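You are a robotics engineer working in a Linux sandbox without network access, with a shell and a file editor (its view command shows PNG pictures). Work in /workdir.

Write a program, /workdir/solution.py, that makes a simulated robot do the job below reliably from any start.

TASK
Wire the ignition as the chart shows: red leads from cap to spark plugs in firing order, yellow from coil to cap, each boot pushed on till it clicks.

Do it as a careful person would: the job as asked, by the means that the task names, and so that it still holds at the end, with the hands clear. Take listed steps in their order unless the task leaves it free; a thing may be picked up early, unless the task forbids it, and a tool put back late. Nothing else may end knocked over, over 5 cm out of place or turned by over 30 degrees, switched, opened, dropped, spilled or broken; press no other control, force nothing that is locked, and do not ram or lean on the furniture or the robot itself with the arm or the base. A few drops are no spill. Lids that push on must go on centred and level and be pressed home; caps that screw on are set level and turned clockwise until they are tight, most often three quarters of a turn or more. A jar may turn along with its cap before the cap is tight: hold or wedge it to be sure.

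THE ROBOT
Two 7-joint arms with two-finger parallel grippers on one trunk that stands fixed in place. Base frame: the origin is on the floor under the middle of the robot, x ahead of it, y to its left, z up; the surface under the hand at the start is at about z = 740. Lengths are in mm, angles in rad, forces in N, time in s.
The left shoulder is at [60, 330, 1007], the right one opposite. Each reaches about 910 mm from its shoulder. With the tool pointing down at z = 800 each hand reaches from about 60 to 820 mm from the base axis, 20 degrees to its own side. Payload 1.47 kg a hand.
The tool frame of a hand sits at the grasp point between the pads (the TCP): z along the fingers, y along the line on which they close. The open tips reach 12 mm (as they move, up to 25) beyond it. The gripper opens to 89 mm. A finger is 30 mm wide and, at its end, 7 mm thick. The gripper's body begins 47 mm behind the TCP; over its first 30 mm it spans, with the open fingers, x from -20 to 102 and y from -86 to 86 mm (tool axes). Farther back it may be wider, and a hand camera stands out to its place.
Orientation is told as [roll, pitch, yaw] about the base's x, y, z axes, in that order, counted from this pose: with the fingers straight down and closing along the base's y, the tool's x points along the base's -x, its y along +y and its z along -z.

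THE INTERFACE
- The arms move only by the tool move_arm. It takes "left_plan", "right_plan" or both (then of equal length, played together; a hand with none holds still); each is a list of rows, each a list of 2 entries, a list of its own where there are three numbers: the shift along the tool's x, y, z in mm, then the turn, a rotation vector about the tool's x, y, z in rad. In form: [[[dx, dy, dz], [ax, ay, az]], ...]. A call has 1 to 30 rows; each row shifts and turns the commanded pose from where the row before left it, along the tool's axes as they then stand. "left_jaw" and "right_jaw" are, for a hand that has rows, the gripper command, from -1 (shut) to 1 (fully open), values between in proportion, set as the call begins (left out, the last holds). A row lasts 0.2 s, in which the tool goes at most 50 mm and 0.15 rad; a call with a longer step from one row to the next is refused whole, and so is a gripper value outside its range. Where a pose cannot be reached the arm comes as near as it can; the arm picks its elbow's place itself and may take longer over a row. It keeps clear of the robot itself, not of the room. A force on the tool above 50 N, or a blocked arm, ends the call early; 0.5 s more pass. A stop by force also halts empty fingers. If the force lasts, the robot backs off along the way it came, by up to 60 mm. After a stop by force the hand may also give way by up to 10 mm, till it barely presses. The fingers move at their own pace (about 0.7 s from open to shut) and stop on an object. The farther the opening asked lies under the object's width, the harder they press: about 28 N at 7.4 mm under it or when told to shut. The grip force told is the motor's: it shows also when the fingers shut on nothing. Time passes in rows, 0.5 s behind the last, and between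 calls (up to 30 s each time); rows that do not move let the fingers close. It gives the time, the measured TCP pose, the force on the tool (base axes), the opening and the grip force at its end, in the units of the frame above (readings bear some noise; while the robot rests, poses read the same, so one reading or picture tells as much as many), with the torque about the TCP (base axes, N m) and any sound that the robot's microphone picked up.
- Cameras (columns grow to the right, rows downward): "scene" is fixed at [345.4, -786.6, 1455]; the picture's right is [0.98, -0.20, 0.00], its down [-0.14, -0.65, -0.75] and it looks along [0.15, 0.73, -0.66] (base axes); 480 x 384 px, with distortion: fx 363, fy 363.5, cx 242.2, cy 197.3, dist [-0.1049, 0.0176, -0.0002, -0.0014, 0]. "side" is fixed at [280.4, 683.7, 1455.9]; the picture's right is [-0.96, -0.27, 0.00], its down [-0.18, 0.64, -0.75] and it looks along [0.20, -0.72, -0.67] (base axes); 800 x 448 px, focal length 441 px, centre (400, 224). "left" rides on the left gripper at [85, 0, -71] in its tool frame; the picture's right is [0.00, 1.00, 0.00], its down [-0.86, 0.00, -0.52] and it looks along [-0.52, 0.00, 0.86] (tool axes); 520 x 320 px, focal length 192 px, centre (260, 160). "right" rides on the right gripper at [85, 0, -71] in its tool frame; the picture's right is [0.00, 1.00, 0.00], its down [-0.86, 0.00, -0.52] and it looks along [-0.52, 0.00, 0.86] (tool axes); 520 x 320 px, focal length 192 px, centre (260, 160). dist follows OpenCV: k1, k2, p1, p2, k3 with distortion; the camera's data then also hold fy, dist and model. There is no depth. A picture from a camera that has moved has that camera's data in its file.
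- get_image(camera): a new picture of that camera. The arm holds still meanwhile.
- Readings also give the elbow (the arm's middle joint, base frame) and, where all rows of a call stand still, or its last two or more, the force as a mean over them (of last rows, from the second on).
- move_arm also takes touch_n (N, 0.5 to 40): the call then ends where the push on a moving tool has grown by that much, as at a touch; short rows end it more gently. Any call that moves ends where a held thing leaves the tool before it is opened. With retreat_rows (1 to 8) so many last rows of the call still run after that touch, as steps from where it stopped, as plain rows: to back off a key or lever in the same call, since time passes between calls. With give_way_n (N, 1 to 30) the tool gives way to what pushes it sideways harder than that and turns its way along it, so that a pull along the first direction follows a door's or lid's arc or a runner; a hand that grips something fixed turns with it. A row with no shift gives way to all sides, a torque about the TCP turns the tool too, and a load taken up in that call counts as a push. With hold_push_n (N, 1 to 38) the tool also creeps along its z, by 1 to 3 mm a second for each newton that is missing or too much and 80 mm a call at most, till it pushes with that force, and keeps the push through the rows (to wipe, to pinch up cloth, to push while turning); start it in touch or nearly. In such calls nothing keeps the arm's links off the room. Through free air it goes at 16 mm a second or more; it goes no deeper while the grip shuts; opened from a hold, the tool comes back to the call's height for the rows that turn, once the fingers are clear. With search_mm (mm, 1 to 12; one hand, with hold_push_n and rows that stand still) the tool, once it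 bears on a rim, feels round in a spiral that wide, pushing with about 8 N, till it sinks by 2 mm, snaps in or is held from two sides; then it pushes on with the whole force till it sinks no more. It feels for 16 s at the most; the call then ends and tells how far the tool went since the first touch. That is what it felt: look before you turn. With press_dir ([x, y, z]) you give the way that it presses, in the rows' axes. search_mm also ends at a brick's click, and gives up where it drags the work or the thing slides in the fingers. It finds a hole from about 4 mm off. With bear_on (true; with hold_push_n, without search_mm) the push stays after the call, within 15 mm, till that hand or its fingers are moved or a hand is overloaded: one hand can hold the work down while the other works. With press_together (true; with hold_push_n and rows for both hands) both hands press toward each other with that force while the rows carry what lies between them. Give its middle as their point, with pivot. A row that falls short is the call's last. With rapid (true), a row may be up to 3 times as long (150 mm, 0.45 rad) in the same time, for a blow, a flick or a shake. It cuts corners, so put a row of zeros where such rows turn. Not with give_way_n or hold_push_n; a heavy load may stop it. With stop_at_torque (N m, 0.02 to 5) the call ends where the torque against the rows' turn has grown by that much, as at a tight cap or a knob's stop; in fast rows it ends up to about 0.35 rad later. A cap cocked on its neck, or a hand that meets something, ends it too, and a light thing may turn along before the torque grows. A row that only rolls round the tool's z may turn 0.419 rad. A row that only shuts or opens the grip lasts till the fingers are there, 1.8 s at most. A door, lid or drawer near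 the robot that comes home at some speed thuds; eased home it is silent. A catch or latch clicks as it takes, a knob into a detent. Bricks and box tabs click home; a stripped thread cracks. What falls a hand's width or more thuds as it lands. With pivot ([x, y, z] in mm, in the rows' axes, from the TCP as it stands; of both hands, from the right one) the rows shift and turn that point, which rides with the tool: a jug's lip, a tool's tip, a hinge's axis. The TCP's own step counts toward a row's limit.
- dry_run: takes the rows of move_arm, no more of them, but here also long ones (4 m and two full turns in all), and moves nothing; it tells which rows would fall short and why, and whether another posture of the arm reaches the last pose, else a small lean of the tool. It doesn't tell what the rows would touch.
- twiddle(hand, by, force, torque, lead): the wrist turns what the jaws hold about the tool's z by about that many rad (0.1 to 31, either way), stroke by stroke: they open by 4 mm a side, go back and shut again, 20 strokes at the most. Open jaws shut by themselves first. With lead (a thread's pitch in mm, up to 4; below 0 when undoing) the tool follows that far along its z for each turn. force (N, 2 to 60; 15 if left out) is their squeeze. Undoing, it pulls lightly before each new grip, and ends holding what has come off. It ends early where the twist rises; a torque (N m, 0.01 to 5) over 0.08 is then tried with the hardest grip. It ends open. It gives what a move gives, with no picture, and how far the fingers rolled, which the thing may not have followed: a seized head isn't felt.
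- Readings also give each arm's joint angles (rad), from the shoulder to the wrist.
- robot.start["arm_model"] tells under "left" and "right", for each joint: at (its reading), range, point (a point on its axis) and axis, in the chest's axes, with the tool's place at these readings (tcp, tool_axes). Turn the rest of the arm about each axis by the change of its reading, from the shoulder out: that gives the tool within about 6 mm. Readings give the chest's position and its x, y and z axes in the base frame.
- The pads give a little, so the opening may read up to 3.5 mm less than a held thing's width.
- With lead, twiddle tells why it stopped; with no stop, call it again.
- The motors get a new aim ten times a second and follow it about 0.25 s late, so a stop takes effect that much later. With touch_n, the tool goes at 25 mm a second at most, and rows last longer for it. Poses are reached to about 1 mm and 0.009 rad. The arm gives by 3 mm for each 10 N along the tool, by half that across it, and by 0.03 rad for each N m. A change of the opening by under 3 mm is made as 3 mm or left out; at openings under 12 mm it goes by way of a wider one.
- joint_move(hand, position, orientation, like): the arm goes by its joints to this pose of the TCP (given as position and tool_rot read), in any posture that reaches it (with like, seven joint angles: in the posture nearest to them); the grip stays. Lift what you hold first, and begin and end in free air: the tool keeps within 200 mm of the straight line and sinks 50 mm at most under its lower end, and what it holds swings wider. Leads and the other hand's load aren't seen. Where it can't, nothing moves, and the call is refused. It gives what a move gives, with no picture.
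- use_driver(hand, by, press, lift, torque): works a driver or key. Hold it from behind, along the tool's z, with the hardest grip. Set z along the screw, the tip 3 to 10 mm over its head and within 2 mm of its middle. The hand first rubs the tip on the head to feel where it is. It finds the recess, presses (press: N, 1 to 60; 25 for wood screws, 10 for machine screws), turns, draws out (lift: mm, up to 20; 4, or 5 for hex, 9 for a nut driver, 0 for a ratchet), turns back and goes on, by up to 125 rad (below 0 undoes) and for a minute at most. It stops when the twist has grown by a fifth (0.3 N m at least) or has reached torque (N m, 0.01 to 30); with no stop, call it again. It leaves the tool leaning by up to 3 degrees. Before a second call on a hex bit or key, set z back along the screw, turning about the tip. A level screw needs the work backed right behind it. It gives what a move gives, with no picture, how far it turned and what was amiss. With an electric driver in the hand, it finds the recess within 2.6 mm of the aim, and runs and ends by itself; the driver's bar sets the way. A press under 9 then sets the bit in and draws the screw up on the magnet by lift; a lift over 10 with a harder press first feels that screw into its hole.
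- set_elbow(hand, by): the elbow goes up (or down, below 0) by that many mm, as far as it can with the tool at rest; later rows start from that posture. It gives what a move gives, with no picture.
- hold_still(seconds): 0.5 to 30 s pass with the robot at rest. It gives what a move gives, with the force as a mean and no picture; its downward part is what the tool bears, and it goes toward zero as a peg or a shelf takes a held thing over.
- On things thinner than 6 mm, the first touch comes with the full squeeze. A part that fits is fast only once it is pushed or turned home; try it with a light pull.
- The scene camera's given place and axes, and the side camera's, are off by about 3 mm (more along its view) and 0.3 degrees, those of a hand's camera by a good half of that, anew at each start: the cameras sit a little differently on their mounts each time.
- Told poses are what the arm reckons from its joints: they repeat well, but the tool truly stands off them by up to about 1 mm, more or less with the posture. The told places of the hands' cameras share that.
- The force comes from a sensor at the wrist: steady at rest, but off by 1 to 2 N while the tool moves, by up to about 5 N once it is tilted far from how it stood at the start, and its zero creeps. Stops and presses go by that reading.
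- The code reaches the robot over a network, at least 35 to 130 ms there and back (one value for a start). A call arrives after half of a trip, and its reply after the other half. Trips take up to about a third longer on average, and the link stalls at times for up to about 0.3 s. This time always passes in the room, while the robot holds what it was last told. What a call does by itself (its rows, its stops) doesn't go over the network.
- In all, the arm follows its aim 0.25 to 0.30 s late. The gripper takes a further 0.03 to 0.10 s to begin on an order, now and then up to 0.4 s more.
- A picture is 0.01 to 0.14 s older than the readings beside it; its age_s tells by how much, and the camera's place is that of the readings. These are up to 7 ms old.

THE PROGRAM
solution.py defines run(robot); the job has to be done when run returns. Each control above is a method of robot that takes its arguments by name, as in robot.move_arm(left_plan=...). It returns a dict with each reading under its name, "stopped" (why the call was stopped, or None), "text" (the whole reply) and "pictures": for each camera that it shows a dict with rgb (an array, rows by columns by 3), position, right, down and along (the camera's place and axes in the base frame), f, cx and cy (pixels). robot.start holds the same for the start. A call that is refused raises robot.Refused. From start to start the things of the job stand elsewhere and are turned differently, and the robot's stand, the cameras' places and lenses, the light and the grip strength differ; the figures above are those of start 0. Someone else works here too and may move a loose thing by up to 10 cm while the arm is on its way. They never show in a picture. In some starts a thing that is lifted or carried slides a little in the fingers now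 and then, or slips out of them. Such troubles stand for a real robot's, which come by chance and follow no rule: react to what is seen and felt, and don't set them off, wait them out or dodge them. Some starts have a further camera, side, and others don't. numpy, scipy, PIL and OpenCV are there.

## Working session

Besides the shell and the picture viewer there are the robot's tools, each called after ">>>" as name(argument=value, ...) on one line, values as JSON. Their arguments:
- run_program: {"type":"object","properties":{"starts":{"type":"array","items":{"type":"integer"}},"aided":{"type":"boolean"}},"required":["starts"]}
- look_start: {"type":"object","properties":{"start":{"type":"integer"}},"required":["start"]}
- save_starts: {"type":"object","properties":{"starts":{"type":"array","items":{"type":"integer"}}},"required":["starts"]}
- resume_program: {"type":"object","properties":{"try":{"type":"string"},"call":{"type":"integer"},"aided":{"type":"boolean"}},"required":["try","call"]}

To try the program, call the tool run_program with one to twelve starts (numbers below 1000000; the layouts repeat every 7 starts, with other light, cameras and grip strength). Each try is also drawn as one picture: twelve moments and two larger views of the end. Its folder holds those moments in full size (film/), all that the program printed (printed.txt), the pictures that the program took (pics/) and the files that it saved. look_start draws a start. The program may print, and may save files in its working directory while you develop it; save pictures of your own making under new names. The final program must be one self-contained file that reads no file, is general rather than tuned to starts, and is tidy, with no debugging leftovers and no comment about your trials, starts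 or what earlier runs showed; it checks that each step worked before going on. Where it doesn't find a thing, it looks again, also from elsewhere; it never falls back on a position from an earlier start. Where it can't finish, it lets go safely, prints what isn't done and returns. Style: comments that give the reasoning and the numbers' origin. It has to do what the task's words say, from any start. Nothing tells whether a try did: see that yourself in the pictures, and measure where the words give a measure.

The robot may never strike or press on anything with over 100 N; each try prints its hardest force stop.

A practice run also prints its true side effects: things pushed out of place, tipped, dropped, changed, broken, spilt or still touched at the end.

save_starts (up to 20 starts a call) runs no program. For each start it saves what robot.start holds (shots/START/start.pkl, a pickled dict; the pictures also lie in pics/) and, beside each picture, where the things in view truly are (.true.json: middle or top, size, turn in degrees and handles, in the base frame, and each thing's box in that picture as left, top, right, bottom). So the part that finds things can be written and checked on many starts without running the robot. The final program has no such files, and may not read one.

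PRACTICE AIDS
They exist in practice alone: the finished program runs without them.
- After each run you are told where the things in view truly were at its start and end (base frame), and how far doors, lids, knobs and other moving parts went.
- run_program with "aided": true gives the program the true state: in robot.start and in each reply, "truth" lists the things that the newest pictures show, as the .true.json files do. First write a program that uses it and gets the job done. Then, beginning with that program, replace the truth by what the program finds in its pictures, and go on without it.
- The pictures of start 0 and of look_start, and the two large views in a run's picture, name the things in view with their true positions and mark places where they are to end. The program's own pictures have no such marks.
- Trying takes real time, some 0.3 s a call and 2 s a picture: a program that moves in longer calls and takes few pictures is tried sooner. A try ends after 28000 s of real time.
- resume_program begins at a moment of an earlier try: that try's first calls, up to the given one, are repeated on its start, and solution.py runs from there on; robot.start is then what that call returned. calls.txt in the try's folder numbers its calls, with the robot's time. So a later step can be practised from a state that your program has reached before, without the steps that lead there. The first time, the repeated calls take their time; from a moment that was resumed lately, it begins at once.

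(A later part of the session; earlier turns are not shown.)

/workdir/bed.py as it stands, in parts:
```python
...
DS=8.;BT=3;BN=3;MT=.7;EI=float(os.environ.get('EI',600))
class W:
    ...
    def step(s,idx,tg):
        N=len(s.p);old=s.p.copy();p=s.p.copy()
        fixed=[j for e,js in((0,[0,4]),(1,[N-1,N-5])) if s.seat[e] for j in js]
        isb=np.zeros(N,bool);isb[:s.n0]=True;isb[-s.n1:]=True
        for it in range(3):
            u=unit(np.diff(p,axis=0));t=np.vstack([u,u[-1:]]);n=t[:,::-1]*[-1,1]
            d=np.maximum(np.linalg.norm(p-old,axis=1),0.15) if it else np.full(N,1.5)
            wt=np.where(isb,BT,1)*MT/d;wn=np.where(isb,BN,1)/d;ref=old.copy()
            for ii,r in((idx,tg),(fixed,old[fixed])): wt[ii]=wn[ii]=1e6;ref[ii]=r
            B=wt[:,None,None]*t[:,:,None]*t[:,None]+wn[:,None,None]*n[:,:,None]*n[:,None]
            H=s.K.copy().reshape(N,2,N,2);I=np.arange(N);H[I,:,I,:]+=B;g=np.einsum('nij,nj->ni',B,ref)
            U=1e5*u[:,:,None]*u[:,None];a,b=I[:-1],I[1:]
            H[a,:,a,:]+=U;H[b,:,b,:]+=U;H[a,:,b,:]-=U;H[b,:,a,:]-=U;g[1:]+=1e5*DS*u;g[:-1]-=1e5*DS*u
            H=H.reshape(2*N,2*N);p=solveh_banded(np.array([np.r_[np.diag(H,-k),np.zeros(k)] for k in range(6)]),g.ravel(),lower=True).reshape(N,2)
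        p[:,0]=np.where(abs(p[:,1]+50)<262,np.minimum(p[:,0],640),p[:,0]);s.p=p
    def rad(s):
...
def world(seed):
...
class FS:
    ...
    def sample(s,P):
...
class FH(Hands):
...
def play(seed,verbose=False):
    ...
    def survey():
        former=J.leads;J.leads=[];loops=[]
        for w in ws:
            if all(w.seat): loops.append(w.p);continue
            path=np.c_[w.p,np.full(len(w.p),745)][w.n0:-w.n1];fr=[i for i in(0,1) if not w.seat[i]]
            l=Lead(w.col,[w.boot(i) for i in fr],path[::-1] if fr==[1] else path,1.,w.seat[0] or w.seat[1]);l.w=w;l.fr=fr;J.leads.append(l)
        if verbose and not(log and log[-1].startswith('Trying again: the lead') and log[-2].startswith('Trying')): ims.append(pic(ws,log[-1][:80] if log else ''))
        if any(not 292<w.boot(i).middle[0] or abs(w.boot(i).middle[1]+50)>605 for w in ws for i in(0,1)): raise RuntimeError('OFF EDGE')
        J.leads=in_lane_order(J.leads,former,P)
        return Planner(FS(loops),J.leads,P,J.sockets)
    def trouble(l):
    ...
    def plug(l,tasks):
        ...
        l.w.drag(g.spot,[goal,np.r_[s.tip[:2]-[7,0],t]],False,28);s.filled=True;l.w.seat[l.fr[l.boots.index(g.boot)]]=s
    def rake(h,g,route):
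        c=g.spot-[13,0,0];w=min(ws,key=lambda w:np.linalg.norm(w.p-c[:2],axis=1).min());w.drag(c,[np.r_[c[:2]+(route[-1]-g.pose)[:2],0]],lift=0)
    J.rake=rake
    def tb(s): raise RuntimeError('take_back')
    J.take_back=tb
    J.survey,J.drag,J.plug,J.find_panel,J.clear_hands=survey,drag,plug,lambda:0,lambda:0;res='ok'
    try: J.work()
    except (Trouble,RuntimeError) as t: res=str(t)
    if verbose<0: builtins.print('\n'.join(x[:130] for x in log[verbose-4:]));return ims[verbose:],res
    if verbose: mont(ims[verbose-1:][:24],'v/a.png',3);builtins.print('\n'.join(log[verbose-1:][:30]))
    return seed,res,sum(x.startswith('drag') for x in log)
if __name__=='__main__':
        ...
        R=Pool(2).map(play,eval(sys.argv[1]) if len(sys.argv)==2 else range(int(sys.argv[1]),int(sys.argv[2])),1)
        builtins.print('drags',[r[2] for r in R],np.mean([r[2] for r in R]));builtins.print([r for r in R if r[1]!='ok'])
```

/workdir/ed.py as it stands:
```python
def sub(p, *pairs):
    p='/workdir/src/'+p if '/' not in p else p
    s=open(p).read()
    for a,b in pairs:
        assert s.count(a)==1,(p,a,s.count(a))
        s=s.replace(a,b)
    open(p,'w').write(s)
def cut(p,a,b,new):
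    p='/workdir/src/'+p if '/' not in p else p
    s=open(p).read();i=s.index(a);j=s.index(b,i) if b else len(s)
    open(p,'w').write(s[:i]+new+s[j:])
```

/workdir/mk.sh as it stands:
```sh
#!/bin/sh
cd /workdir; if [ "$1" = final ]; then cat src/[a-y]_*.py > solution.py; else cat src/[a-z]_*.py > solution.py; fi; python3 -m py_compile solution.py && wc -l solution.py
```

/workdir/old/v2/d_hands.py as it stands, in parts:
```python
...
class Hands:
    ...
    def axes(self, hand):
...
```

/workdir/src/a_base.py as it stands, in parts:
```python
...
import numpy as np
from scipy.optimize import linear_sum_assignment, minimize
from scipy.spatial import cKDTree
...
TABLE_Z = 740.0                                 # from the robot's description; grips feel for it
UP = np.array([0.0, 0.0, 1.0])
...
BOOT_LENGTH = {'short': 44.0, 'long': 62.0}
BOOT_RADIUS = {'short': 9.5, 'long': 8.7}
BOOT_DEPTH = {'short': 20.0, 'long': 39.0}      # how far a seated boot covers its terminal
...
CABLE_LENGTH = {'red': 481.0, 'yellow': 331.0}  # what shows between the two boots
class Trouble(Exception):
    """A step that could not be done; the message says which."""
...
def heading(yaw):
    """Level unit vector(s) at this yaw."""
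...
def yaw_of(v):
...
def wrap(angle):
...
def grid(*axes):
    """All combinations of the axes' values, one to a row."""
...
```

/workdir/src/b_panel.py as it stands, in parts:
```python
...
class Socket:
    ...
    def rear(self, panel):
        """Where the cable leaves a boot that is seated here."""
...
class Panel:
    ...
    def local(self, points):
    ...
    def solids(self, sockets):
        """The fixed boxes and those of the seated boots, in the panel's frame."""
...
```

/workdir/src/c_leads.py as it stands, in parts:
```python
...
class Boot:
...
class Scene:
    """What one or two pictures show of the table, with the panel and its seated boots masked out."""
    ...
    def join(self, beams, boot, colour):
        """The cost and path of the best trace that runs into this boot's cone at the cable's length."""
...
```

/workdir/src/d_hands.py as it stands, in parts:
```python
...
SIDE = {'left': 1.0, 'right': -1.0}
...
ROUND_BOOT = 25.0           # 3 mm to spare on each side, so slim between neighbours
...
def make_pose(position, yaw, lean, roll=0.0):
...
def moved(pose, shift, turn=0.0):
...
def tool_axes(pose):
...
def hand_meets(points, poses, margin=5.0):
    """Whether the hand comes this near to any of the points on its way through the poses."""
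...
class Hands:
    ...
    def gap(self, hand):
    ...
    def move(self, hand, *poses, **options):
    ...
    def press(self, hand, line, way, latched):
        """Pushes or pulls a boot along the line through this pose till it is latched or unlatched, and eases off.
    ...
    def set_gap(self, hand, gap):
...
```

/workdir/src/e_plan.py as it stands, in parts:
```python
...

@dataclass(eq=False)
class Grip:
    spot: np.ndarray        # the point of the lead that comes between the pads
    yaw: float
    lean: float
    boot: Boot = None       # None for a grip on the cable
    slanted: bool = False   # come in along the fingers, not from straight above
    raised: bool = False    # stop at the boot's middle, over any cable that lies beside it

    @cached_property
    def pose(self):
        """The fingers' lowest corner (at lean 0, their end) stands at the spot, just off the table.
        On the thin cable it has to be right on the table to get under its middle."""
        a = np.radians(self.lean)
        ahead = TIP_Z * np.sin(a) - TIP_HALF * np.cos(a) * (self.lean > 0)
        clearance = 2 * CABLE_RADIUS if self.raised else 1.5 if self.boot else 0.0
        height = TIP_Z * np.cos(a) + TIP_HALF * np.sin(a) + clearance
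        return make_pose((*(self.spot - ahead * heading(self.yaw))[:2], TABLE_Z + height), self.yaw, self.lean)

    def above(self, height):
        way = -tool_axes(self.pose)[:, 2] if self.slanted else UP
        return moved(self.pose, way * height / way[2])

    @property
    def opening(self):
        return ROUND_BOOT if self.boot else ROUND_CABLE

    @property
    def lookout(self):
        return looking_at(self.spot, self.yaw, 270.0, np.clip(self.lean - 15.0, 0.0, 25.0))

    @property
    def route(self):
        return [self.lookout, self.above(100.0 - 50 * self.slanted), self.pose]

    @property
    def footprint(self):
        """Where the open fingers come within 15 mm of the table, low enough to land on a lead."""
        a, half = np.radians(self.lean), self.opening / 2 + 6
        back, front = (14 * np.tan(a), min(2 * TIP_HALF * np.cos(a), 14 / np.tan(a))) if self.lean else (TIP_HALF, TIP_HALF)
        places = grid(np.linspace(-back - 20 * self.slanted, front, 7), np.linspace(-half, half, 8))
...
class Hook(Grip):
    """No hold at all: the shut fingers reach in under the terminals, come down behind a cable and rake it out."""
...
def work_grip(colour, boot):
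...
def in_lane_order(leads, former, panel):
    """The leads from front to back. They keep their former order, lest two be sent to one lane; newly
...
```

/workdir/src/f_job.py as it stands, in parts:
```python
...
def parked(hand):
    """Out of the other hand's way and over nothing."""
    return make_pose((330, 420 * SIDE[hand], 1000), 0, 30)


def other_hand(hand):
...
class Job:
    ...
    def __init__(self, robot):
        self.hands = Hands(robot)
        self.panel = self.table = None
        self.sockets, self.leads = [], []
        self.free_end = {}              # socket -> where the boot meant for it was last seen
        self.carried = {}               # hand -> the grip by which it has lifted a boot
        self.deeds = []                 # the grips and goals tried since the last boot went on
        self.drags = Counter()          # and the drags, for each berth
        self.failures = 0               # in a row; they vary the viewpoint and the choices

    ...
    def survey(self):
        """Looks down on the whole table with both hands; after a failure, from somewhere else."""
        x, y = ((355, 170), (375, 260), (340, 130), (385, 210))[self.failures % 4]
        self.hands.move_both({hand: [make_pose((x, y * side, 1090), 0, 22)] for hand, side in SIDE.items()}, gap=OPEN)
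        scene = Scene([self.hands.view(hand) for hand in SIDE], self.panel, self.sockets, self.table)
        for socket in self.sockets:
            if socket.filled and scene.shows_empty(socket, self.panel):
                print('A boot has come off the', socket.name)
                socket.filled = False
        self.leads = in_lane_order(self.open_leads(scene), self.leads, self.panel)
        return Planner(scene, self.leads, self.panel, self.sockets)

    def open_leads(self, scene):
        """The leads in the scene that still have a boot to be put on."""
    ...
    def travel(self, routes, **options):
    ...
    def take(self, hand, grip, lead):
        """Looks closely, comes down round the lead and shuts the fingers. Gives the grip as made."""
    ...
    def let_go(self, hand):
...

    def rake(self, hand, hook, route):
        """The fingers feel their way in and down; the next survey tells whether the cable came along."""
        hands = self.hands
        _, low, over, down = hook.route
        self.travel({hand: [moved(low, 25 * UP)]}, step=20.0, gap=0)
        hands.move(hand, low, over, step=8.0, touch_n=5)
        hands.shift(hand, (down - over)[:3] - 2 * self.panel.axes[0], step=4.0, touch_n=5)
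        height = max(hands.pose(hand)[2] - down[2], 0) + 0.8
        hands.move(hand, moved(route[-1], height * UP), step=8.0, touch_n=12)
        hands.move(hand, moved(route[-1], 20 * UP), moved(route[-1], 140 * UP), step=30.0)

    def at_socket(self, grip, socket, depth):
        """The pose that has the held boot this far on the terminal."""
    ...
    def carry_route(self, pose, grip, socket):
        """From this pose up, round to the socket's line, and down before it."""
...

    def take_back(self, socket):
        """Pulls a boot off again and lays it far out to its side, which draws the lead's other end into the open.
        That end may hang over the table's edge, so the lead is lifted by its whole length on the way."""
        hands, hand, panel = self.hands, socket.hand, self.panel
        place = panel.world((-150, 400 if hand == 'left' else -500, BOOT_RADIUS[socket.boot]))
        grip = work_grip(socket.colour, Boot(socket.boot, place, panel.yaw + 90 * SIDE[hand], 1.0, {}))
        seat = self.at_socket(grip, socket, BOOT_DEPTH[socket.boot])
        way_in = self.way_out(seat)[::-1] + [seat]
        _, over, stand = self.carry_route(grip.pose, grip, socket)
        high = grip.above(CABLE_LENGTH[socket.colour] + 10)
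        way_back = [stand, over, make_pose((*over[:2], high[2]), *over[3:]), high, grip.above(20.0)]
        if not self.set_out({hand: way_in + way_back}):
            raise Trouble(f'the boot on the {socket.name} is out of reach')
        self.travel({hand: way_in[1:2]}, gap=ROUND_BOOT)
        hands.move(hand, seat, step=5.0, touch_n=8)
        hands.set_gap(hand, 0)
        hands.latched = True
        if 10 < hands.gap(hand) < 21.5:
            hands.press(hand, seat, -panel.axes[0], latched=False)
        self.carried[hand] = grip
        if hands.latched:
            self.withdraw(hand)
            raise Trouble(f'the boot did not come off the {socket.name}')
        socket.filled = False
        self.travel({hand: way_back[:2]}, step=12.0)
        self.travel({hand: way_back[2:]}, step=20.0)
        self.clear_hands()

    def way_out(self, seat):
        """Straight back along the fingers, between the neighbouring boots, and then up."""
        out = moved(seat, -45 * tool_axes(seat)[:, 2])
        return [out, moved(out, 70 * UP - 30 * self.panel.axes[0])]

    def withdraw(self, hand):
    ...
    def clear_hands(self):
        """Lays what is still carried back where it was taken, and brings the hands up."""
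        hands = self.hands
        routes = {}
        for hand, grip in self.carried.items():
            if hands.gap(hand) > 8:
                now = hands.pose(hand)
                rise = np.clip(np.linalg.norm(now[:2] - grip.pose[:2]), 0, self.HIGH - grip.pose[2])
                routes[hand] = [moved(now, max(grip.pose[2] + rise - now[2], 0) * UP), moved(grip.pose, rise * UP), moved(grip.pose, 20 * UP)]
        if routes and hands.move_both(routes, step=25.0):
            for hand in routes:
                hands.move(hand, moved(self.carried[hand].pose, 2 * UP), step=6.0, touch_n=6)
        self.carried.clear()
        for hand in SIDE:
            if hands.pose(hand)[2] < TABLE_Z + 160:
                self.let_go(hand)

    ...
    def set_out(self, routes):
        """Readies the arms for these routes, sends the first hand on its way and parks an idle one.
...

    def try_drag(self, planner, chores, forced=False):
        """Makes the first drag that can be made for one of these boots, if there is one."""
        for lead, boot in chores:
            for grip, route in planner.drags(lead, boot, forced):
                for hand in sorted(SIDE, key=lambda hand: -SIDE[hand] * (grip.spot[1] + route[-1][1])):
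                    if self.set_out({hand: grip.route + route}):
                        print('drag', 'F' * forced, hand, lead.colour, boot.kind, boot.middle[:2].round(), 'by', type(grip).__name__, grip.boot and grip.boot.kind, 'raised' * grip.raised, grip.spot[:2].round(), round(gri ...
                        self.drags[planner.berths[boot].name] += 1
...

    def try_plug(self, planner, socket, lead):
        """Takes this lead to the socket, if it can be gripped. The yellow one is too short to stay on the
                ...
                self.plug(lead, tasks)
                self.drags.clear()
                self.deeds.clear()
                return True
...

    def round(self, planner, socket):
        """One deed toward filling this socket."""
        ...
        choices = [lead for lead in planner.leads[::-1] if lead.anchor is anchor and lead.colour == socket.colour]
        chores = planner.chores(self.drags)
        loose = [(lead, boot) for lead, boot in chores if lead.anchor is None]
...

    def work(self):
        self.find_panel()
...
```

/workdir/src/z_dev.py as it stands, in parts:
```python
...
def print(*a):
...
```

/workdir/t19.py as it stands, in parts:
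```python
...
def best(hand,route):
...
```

```bash
cd /workdir && python3 - <<'P'
from ed import *
cut('e_plan.py','@dataclass(eq=False)\nclass Berth:',None,'''@dataclass(eq=False)
class Berth:
    """Where a boot is to lie until its turn: its middle, and the way its cable leaves it."""
    name: tuple
    place: np.ndarray
    way: float

    def miss(self, point):
        """How far a point is off: the way of the cable, and to either side."""
        return (point - self.place) @ heading(self.way), abs((point - self.place) @ heading(self.way + 90))


def span(colour):
    """A straight lead's length between the middles of its boots."""
    return CABLE_LENGTH[colour] + 50.0


def rolled(pose, share=1.0):
    """Tips a raised hand back toward the trunk, which lets it reach farther across. The lead that it
    holds, 16 mm beyond the TCP, only turns about its own axis."""
    tipped = pose - make_pose((0, 0, 0), 0, 0, 55 * share * np.sin(np.radians(pose[3])))
    return moved(tipped, 16 * (tool_axes(pose) - tool_axes(tipped))[:, 2])


def drag_routes(pose, shift, turn):
    """From a grip up over the other boots (19 mm high) and down again: straight, or round the panel's corner."""
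    end = moved(pose, shift, turn)
    return [[moved(pose, 6 * UP), moved(pose, corner + 28 * UP, turn / 3), moved(end, 28 * UP), moved(end, 2 * UP)]
            for corner in (shift / 3, shift * ([1, 0, 0] if shift[0] < 0 else [0, 1, 0]))]


class Planner:
    """Knows from one survey what is in the way, where the leads should wait, and how to get them there.

    Finished red leads hang in loops between the cap and the last plug. So the loose ones wait side by
    side in lanes that run through under those loops, with a boot showing on either side. From there a
    short boot goes straight to the cap and hardly stirs the rest. The yellow lead waits off to the left.

    A lead that is near its lane is dragged there. One that is far off or crossed by another is lifted
    till it hangs free, and laid down anew: dragged, it would take the others along.
    """

    # In the panel's frame. The last lane leaves room for the hand's 62 mm half width before the terminals.
    LAST_LANE, SHORT_Y, LONG_Y = -90.0, 100.0, -440.0
    YELLOW_WAITING = (-205.0, 455.0, 0.0), (160.0, 365.0, 0.0)
    YELLOW_READY = (-170.0, 430.0, 0.0), (-212.0, 60.0, 0.0)        # where the right hand reaches its near end
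    # For the free boot of a lead that has its other one on the cap: in its reach, behind the lanes in use.
    FREE_END = (-85.0, -405.0, 0.0), 112.0
    HANG = 546.0            # from this height a red lead clears the table by 45 mm, the yellow one the panel too

    def __init__(self, scene, leads, panel, sockets):
        self.panel, self.table = panel, scene.table
        self.leads = sorted(leads, key=lambda lead: (lead.colour == 'red', panel.local(lead.path)[:, 0].mean()))
        self.solid = panel.world(np.vstack([
            grid(*[np.linspace(a, b, int((b - a) / 12) + 2) for a, b in zip(low, high)]) for low, high in panel.solids(sockets)]))
        # The cable of a seated boot leaves it level and has sunk to the table after some 170 mm.
        run = np.arange(0, 150, 10.0)[:, None]
        self.arches = np.vstack([np.zeros((0, 3))] + [socket.rear(panel) - run * panel.axes[0] - (run / 170) ** 2 * (socket.tip[2] - TABLE_Z) * UP
                                                      for socket in sockets if socket.filled])
        # Colour that belongs to no loose lead is the loop of a finished one; rubber may be a missed boot.
        spots = grid(np.arange(self.table[0] + 12, scene.far, 4.0), np.arange(self.table[1], self.table[2], 4.0), [TABLE_Z + 5])
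        shown = scene.sample(spots)
        stray = self.distances(spots, [part for lead in leads for part in (lead.path, lead.rubber)]) > 10
        self.stray_cable = spots[stray & (np.maximum(shown['red'], shown['yellow']) > 0.45)]
        self.stray_rubber = spots[stray & (shown['dark'] > 0.9)]
        self.reds_done = all(socket.filled for socket in sockets if socket.colour == 'red')
        first = panel.local(np.array([self.table[0] + 42, panel.origin[1], TABLE_Z]))[0]
        self.lanes = [self.lane(k, (x, self.SHORT_Y, 0), (x, self.LONG_Y, 0)) for k, x in enumerate(np.linspace(first, self.LAST_LANE, 4))]
        self.yellow_lane = self.lane('yellow', *self.YELLOW_READY if self.reds_done else self.YELLOW_WAITING)
        self.berths = dict(self.assign_berths())

    # ------------------------------------------------------------------ where things lie and belong

    def lane(self, name, left, right):
        """The two berths of a lane."""
        left, right = self.panel.world([left, right])
        return Berth((name, 'left'), left, float(yaw_of(right - left))), Berth((name, 'right'), right, float(yaw_of(left - right)))

    def assign_berths(self):
        """The loose red leads keep their order from front to back, in the lanes nearest to them."""
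        reds = [lead for lead in self.leads if lead.colour == 'red' and lead.anchor is None]
        lanes = min(itertools.combinations(self.lanes, len(reds)),
                    key=lambda lanes: sum(left.miss(lead.path.mean(0))[1] ** 2 for lead, (left, _) in zip(reds, lanes)))
        for lead in self.leads:
            for boot in lead.boots:
                if lead.anchor is not None:
                    place, way = self.FREE_END
                    yield boot, Berth((lead.colour, 'free end'), self.panel.world(place), self.panel.yaw + way)
                elif lead.colour == 'red':
                    yield boot, lanes[reds.index(lead)][boot.kind == 'long']
                else:
                    yield boot, self.yellow_lane[int(boot.middle[1] < lead.path[:, 1].mean())]

    @staticmethod
    def distances(points, parts):
        """How far, seen from above, each point is from the nearest of these sets of points."""
        return cKDTree(np.vstack([*parts, np.full(3, 1e4)])[:, :2]).query(points[:, :2])[0]

    def room(self, points, lead):
        """How far each point is from the cables and from the boots of all but this lead."""
        others = [other for other in self.leads if other is not lead]
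        return (self.distances(points, [other.path for other in others] + [self.stray_cable]),
                self.distances(points, [other.rubber for other in others] + [self.stray_rubber]))

    def loose_gap(self, points, lead=None):
        """How near the other loose leads come to these points."""
        return self.distances(points, [other.path for other in self.leads if other is not lead and other.anchor is None]).min()

    def lane_room(self, berth, colour, lead=None):
        return self.loose_gap(berth.place + np.outer(np.arange(-60, span(colour) + 60, 8), heading(berth.way)), lead)

    def vacant_berth(self, socket):
        """Where to lay a boot that is taken off this socket: for a red one a free lane, well off the table's edge."""
        if socket.colour == 'yellow':
            return self.yellow_lane[socket.hand == 'right']
        return max((self.lanes[k][socket.boot == 'long'] for k in (2, 3, 1, 0)), key=lambda berth: min(self.lane_room(berth, 'red'), 25))

    def is_free(self, grip, lead):
        """Whether the hand can come down to this grip. A finger is thicker at a boot's height than at its end."""
        cables, boots = self.room(grip.footprint, lead)
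        clear = boots.min() > 6 if grip.raised else boots.min() > 10 and cables.min() > 6
        return clear and grip.spot[0] > self.table[0] + 5 and not hand_meets(self.solid, grip.route)

    def is_behind_lanes(self, point, by=15.0):
        return self.panel.local(point)[0] > self.LAST_LANE + by

    def waits(self, lead):
        return lead.colour == 'yellow' and lead.anchor is None and not self.reds_done

    def lies_well(self, lead, boot):
        """Whether a boot is near its berth, off the table's edge, and could be taken for pushing on.
        Till its turn the yellow lead only has to be out of the way; its far end may be out of sight."""
        if self.waits(lead):
            points = np.vstack([lead.path[:30], lead.rubber])
            return self.panel.local(points)[:, 1].min() > self.SHORT_Y + 130 and points[:, 0].min() > self.table[0]
        inward, across = self.berths[boot].miss(boot.middle)
        return (abs(inward) < 40 and across < 50 and boot.middle[0] > self.table[0] + 28
                and len(lead.boots) + bool(lead.anchor) == 2 and self.is_free(work_grip(lead.colour, boot), lead))

    def is_astray(self, lead):
        """Whether a loose lead is partly hidden, crossed, turned round, far off its lane or in under the terminals."""
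        misses = np.array([self.berths[boot].miss(boot.middle) for boot in lead.boots])
        return lead.anchor is None and (len(lead.boots) < 2 or self.loose_gap(lead.path, lead) < 5 or np.any(misses > [400, 55])
                                        or any(self.is_behind_lanes(boot.middle, 30) for boot in lead.boots))

    def chores(self, tries):
        """The boots of loose leads that should be moved, each with its lead, lane by lane. Mere pulls along
        a lane come later, since boots that lie abreast are harder to grip; and last come the boots that have
        had their share of moves. tries counts the moves by the berths' names."""
        found = []
        for rank, lead in enumerate(self.leads):
            for boot in lead.boots if lead.anchor is None else ():
                berth, well = self.berths[boot], self.lies_well(lead, boot)
                inward, across = berth.miss(boot.middle)
                if not well or (inward > 25 or across > 11) and not self.waits(lead):
                    # A boot well off its lane goes before the pull on the other end, which would draw it in.
                    found.append(((tries[berth.name] // (1 if well else 4), across <= 11, rank, across <= 25, -inward), lead, boot))
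        return [chore[1:] for chore in sorted(found, key=lambda chore: chore[0])]

    # ------------------------------------------------------------------ how to move them

    def moves(self, lead, boot, forced):
        """Ways to bring a boot toward its berth, the best first: (kind, grip, poses).
        Forced moves are for a boot that nothing else helps; they may disturb the other leads."""
        astray = self.is_astray(lead)
        if astray and not forced and self.lane_room(self.goal(lead, boot), lead.colour, lead) < 15:
            return
        lifts = self.lifts(lead) if astray or forced and lead.anchor is None else ()
        drags = self.drags(lead, boot, forced)
        for kind, grip, route in itertools.chain(*(lifts, drags) if astray else (drags, lifts)):
            # A cable in the air gives way to the fingers; a rake goes in under the terminals on purpose.
            obstacles = [self.solid] * (kind != 'rake') + [self.arches] * (kind == 'rake' or not forced)
            if not hand_meets(np.vstack(obstacles), grip.route + route + [moved(route[-1], 140 * UP)]):
                yield kind, grip, route

    def goal(self, lead, boot):
        """Where a lifted boot goes. Either yellow one may go to the left, where the hand then has it by the edge."""
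        return self.yellow_lane[0] if lead.colour == 'yellow' else self.berths[boot]

    def holds(self, lead, boot):
        """Grips to move this boot by: each with its distance from the boot along the lead, and the way
        in which the lead runs on from there."""
        def on_boot(held):
            for raised, along, turn in itertools.product((False, True), (4.0, BOOT_LENGTH[held.kind] / 2 - 4), (0, 180)):
                yield Grip(held.middle + along * heading(held.yaw), wrap(held.yaw + turn), 0.0, held, raised=raised)
            yield Grip(held.middle - 5 * heading(held.yaw), held.yaw, 55.0, held)
            yield Grip(held.middle, wrap(held.yaw + 180), 55.0, held, slanted=True)

        for grip in on_boot(boot):
            yield grip, (boot.middle - grip.spot) @ heading(boot.yaw), boot.yaw + 180
        path = lead.path if boot is lead.boots[0] else lead.path[::-1]
        # A lone boot's trace is only sure near that boot.
        for i in range(2, len(path) - 2 if len(lead.boots) == 2 else 20, 2):
            distance, way = BOOT_LENGTH[boot.kind] / 2 + i * Scene.STEP, float(yaw_of(path[i + 2] - path[i - 2]))
            for turn in (0, 180) if 4 <= i < len(path) - 4 else ():     # clear of the lead's own boots
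                yield Grip(path[i], wrap(way + turn), 0.0), distance, way
            if self.is_behind_lanes(boot.middle) and self.is_behind_lanes(path[i]) and abs(heading(way) @ self.panel.axes[1]) > 0.7:
                # The fingers' slanting underside meets the cable 11 mm from their corner.
                yield Hook(path[i] + 13 * self.panel.axes[0], self.panel.yaw, 58.0), distance, way
        for other in lead.boots:
            for grip in on_boot(other) if other is not boot else ():
                yield grip, CABLE_LENGTH[lead.colour] + BOOT_LENGTH[boot.kind] / 2 + np.linalg.norm(grip.spot - other.rear), other.yaw

    @staticmethod
    def rank(hold):
        """Grips on or near the boot are best. A rake is less exact, so it ranks like one 100 mm farther off."""
        grip, distance, *_ = hold
        return max(distance, 20) + 30 * grip.raised + 100 * isinstance(grip, Hook)

    def drags(self, lead, boot, forced):
        for grip, distance, way in sorted(self.holds(lead, boot), key=self.rank):
            if isinstance(grip, Hook):
                yield from (('rake', grip, route) for route in self.rake_routes(grip, lead, forced))
            elif not self.waits(lead):
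                shift, turn = self.drag_step(grip, distance, way, lead, boot)
                if max(np.linalg.norm(shift), abs(turn) * (distance < 100)) > 5 + distance / 15 and self.is_free(grip, lead):
                    yield from (('drag', grip, route) for route in drag_routes(grip.pose, shift, turn))

    def drag_step(self, grip, distance, way, lead, boot):
        """The shift and turn that take the gripped part to its own place in the lane.

        The cable is stiff and the boots roll, so the lead follows much like a rod. But a long stretch
        that is pushed bows out to either side; the part then only goes sideways."""
        berth = self.berths[boot]
        shift = (berth.place + distance * heading(berth.way) - grip.spot) * [1, 1, 0]
        along = shift @ heading(berth.way)
        if lead.anchor is None and (distance if along < 0 else span(lead.colour) - distance) > 130:
            shift -= along * heading(berth.way)
        return shift, float(np.clip(wrap(berth.way - way), -100, 100))

    def rake_routes(self, hook, lead, forced):
        """The stroke out to the last lane. Unless it is forced, it stops short of other leads, and is only
        made where the fingers get well behind the cable."""
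        x, y, _ = self.panel.local(hook.spot)
        if x > np.interp(y, *zip(*Hook.REACH.items())) + 7 * forced:
            return []
        strokes = np.arange(10.0, x - self.LAST_LANE - 8, 4.0)
        room = np.minimum(*self.room(hook.spot - np.outer(strokes + 12, self.panel.axes[0]), lead))
        strokes = strokes[forced | (np.minimum.accumulate(room) > 22)]
        return [[moved(hook.pose, -strokes[-1] * self.panel.axes[0])]] if len(strokes) >= 4 else []

    def lifts(self, lead):
        """The hand rises toward the lead's far end, so that it peels the lead off the table."""
        holds = [(*hold, boot) for boot in lead.boots for hold in self.holds(lead, boot)]
        for grip, distance, way, boot in sorted(holds, key=self.rank):
            if distance < span(lead.colour) / 2 and not isinstance(grip, Hook) and self.is_free(grip, lead):
                far = next((other.middle for other in lead.boots if other is not boot), grip.spot)
                peel = [moved(grip.pose, 30 * UP), self.hanging(moved(grip.pose, 0.6 * (far - grip.spot)))]
                for route in self.layings(grip, distance, way, self.goal(lead, boot), lead.colour):
                    yield 'lift', grip, peel + route

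    def hanging(self, pose):
        """Over this pose, high enough for a lead to hang free, and between the table's edge and the terminals."""
        x, y, _ = self.panel.local(pose[:3])
        return rolled(make_pose(self.panel.world((np.clip(x, -170, self.LAST_LANE), y, self.HANG)), *pose[3:]))

    def layings(self, grip, distance, way, berth, colour):
        """Routes that lay a hanging lead down in its lane; for an arm that cannot reach across, farther out along it.

        From a level hand the stiff cable arcs some 160 mm outward and hangs 70 mm less than its length. Its
        far boot is set on the table first. The hand then comes down the lane, keeping the cable just taut."""
        # A lead that has to be turned round swings by the side away from the panel.
        turn = (berth.way - self.panel.yaw) % 360 - (way - self.panel.yaw) % 360
        turn = wrap(turn) if abs(turn) > 200 else turn
        along, tail = heading(berth.way), span(colour) - distance
        for short_by in (0, 60, 120, 180) if colour == 'red' else (0,):
            end = replace(grip, spot=berth.place + (distance - short_by) * along, yaw=grip.yaw + turn).pose
            yield [self.hanging(moved(end, (tail - 180) * along)), rolled(moved(end, (tail - 130) * along + (tail - 70) * UP)),
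                   rolled(moved(end, tail * (0.42 * along + 0.58 * UP)), 0.5), moved(end, 28 * UP), moved(end, 2 * UP)]
''')
sub('f_job.py',
("make_pose((330, 420 * SIDE[hand], 1000), 0, 30)","make_pose((330, 540 * SIDE[hand], 1000), 0, 30)"),
("self.drags = Counter()          # and the drags, for each berth","self.moves = Counter()          # and the moves, for each berth"),
("self.leads = in_lane_order(self.open_leads(scene), self.leads, self.panel)","self.leads = self.open_leads(scene)"),
("                self.drags.clear()\n","                self.moves.clear()\n"),
("""    def rake(self, hand, hook, route):""","""    def lift(self, hand, grip, lead, route):
        grip = self.carried[hand] = self.take(hand, grip, lead)
        self.lay_anew(hand, [moved(grip.pose, 30 * UP), *route[1:]])

    def lay_anew(self, hand, route):
        \"\"\"Raises the held lead in two legs, feeling for a snag, and lays it down. Where the arm falls short
        of a pose, the lead only lands less neatly.\"\"\"
        for leg, pose in enumerate(route[:-1]):
            self.hands.move(hand, pose, **{'step': 10.0, 'touch_n': 9} if leg < 2 else {'step': 18.0})
            if self.hands.reply['stopped']:
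                raise Trouble(self.hands.reply['stopped'])
        self.hands.move(hand, route[-1], step=8.0, touch_n=7)
        del self.carried[hand]
        self.let_go(hand)

    def rake(self, hand, hook, lead, route):"""),
("            if hands.gap(hand) > 8:\n","            if hands.gap(hand) > 2:\n"),
)
cut('f_job.py','    def take_back(self, socket):','    def way_out(self, seat):','''    def take_back(self, planner, socket):
        """Pulls a boot off again and lays its lead down anew. That brings the other end into the open,
        also from among the finished loops or from over the table's edge."""
        hands, berth = self.hands, planner.vacant_berth(socket)
        grip = work_grip(socket.colour, Boot(socket.boot, berth.place + BOOT_RADIUS[socket.boot] * UP, wrap(berth.way + 180), 1.0, {}))
        seat = self.at_socket(grip, socket, BOOT_DEPTH[socket.boot])
        way_in = self.way_out(seat)[::-1] + [seat]
        way_up = self.carry_route(grip.pose, grip, socket)[:0:-1]
        way_up.append(planner.hanging(way_up[-1]))
        for laying, hand in itertools.product(planner.layings(grip, 12.0, berth.way, berth, socket.colour), (socket.hand, other_hand(socket.hand))):
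            if self.set_out({hand: way_in + way_up + laying}):
                break
        else:
            raise Trouble(f'the boot on the {socket.name} is out of reach')
        print('take back', hand, socket.name, laying[-1].round())
        self.travel({hand: way_in[1:2]}, gap=ROUND_BOOT)
        hands.move(hand, seat, step=5.0, touch_n=8)
        hands.set_gap(hand, 0)
        hands.latched = True
        if 10 < hands.gap(hand) < 21.5:
            hands.press(hand, seat, -self.panel.axes[0], latched=False)
        self.carried[hand] = grip
        if hands.latched:
            self.withdraw(hand)
            raise Trouble(f'the boot did not come off the {socket.name}')
        socket.filled = False
        self.moves.clear()
        self.travel({hand: way_up[:1]}, step=12.0)
        self.lay_anew(hand, way_up[1:] + laying)

''')
cut('f_job.py','    def try_drag(self','    def try_plug(self','''    def try_move(self, planner, chores, forced=False):
        """Makes the first move that can be made for one of these boots, if there is one."""
        for lead, boot in chores:
            for kind, grip, route in planner.moves(lead, boot, forced):
                for hand in sorted(SIDE, key=lambda hand: -SIDE[hand] * (grip.spot[1] + route[-1][1])):
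                    if self.set_out({hand: grip.route + route}):
                        print(kind + 'F' * forced, hand, lead.colour, boot.kind, boot.middle[:2].round(), 'by', grip.boot and grip.boot.kind, 'raised' * grip.raised, grip.spot[:2].round(), round(grip.yaw), grip.lean, route[-1][:4].round())
                        self.moves[planner.berths[boot].name] += 1
                        {'drag': self.drag, 'rake': self.rake, 'lift': self.lift}[kind](hand, grip, lead, route)
                        return True
        return False

''')
cut('f_job.py','        chores = planner.chores(self.drags)','    def work(self):','''        chores = planner.chores(self.moves)
        amiss = [chore for chore in chores if not planner.lies_well(*chore)]
        if anchor is None and amiss and sum(self.moves.values()) < self.PATIENCE:
            if self.try_move(planner, chores) or self.try_move(planner, amiss, forced=True):
                return
        if any(self.try_plug(planner, socket, lead) for lead in choices if anchor or len(lead.boots) == 2):
            return
        own = [(lead, boot) for lead in choices for boot in lead.boots]
        # A red lead's free end may be dragged to a better place; the yellow lead is too stiff to stay there.
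        if anchor and (socket.colour == 'yellow' or self.failures or sum(self.moves.values()) >= 3):
            self.take_back(planner, anchor)
        elif not self.try_move(planner, own, forced=anchor is None):
            raise Trouble(f'the lead for the {socket.name} ' + ('cannot be gripped' if own else 'is not to be seen'))

''')
sub('a_base.py',("from scipy.optimize import linear_sum_assignment, minimize","from scipy.optimize import minimize"))
sub('/workdir/bed.py',("        J.leads=in_lane_order(J.leads,former,P)\n",""),("def rake(h,g,route):","def rake(h,g,l,route):"),
("    def tb(s): raise RuntimeError('take_back')\n    J.take_back=tb\n","""    def put(w,i,place,way):
        N=len(w.p);d=heading(way+rng.normal(0,2))[:2];t=(np.arange(N)-i)*DS*(1 if i<N/2 else -1)
        w.p=place[:2]+t[:,None]*d+(3*(np.sin(t/45+(a:=rng.uniform(0,6)))-np.sin(a)))[:,None]*[d[1],-d[0]]
    def lift(h,g,l,route):
        trouble(l);i=int(np.argmin(np.linalg.norm(l.w.p-g.spot[:2],axis=1)));put(l.w,i,route[-1],float(yaw_of(route[-3][:3]-route[-1][:3]+16*np.sin(np.radians(route[-3][5]))*heading(route[-3][3]-90)*-1)))
    J.lift=lift
    def tb(p,s):
        w=next(w for w in ws if s in w.seat);i=w.seat.index(s);w.seat=[None,None];s.filled=False;b=p.vacant_berth(s);log.append('take back');J.moves.clear()
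        put(w,(2,len(w.p)-4)[i],b.place,b.way)
    J.take_back=tb
"""),
("sum(x.startswith('drag') for x in log)","'/'.join(str(sum(x.startswith(k) for x in log)) for k in ('drag','lift','rake','take'))"),
("builtins.print('drags',[r[2] for r in R],np.mean([r[2] for r in R]));","builtins.print('drag/lift/rake/back',*[r[2] for r in R]);"),
("abs(p[:,1]+50)<262","abs(p[:,1]+50)<262"))
P
./mk.sh && time python3 bed.py 0 14
```

```text
1607 solution.py
drag/lift/rake/back 2/4/0/0 5/4/0/0 5/3/0/0 6/3/1/0 6/4/0/0 3/3/0/0 6/3/0/0 10/6/0/0 5/4/0/0 7/5/0/0 4/5/1/0 4/4/2/0 2/4/0/0 6/4/0/0
[]
real	0m26.034s
user	0m48.465s
sys	0m0.296s
```

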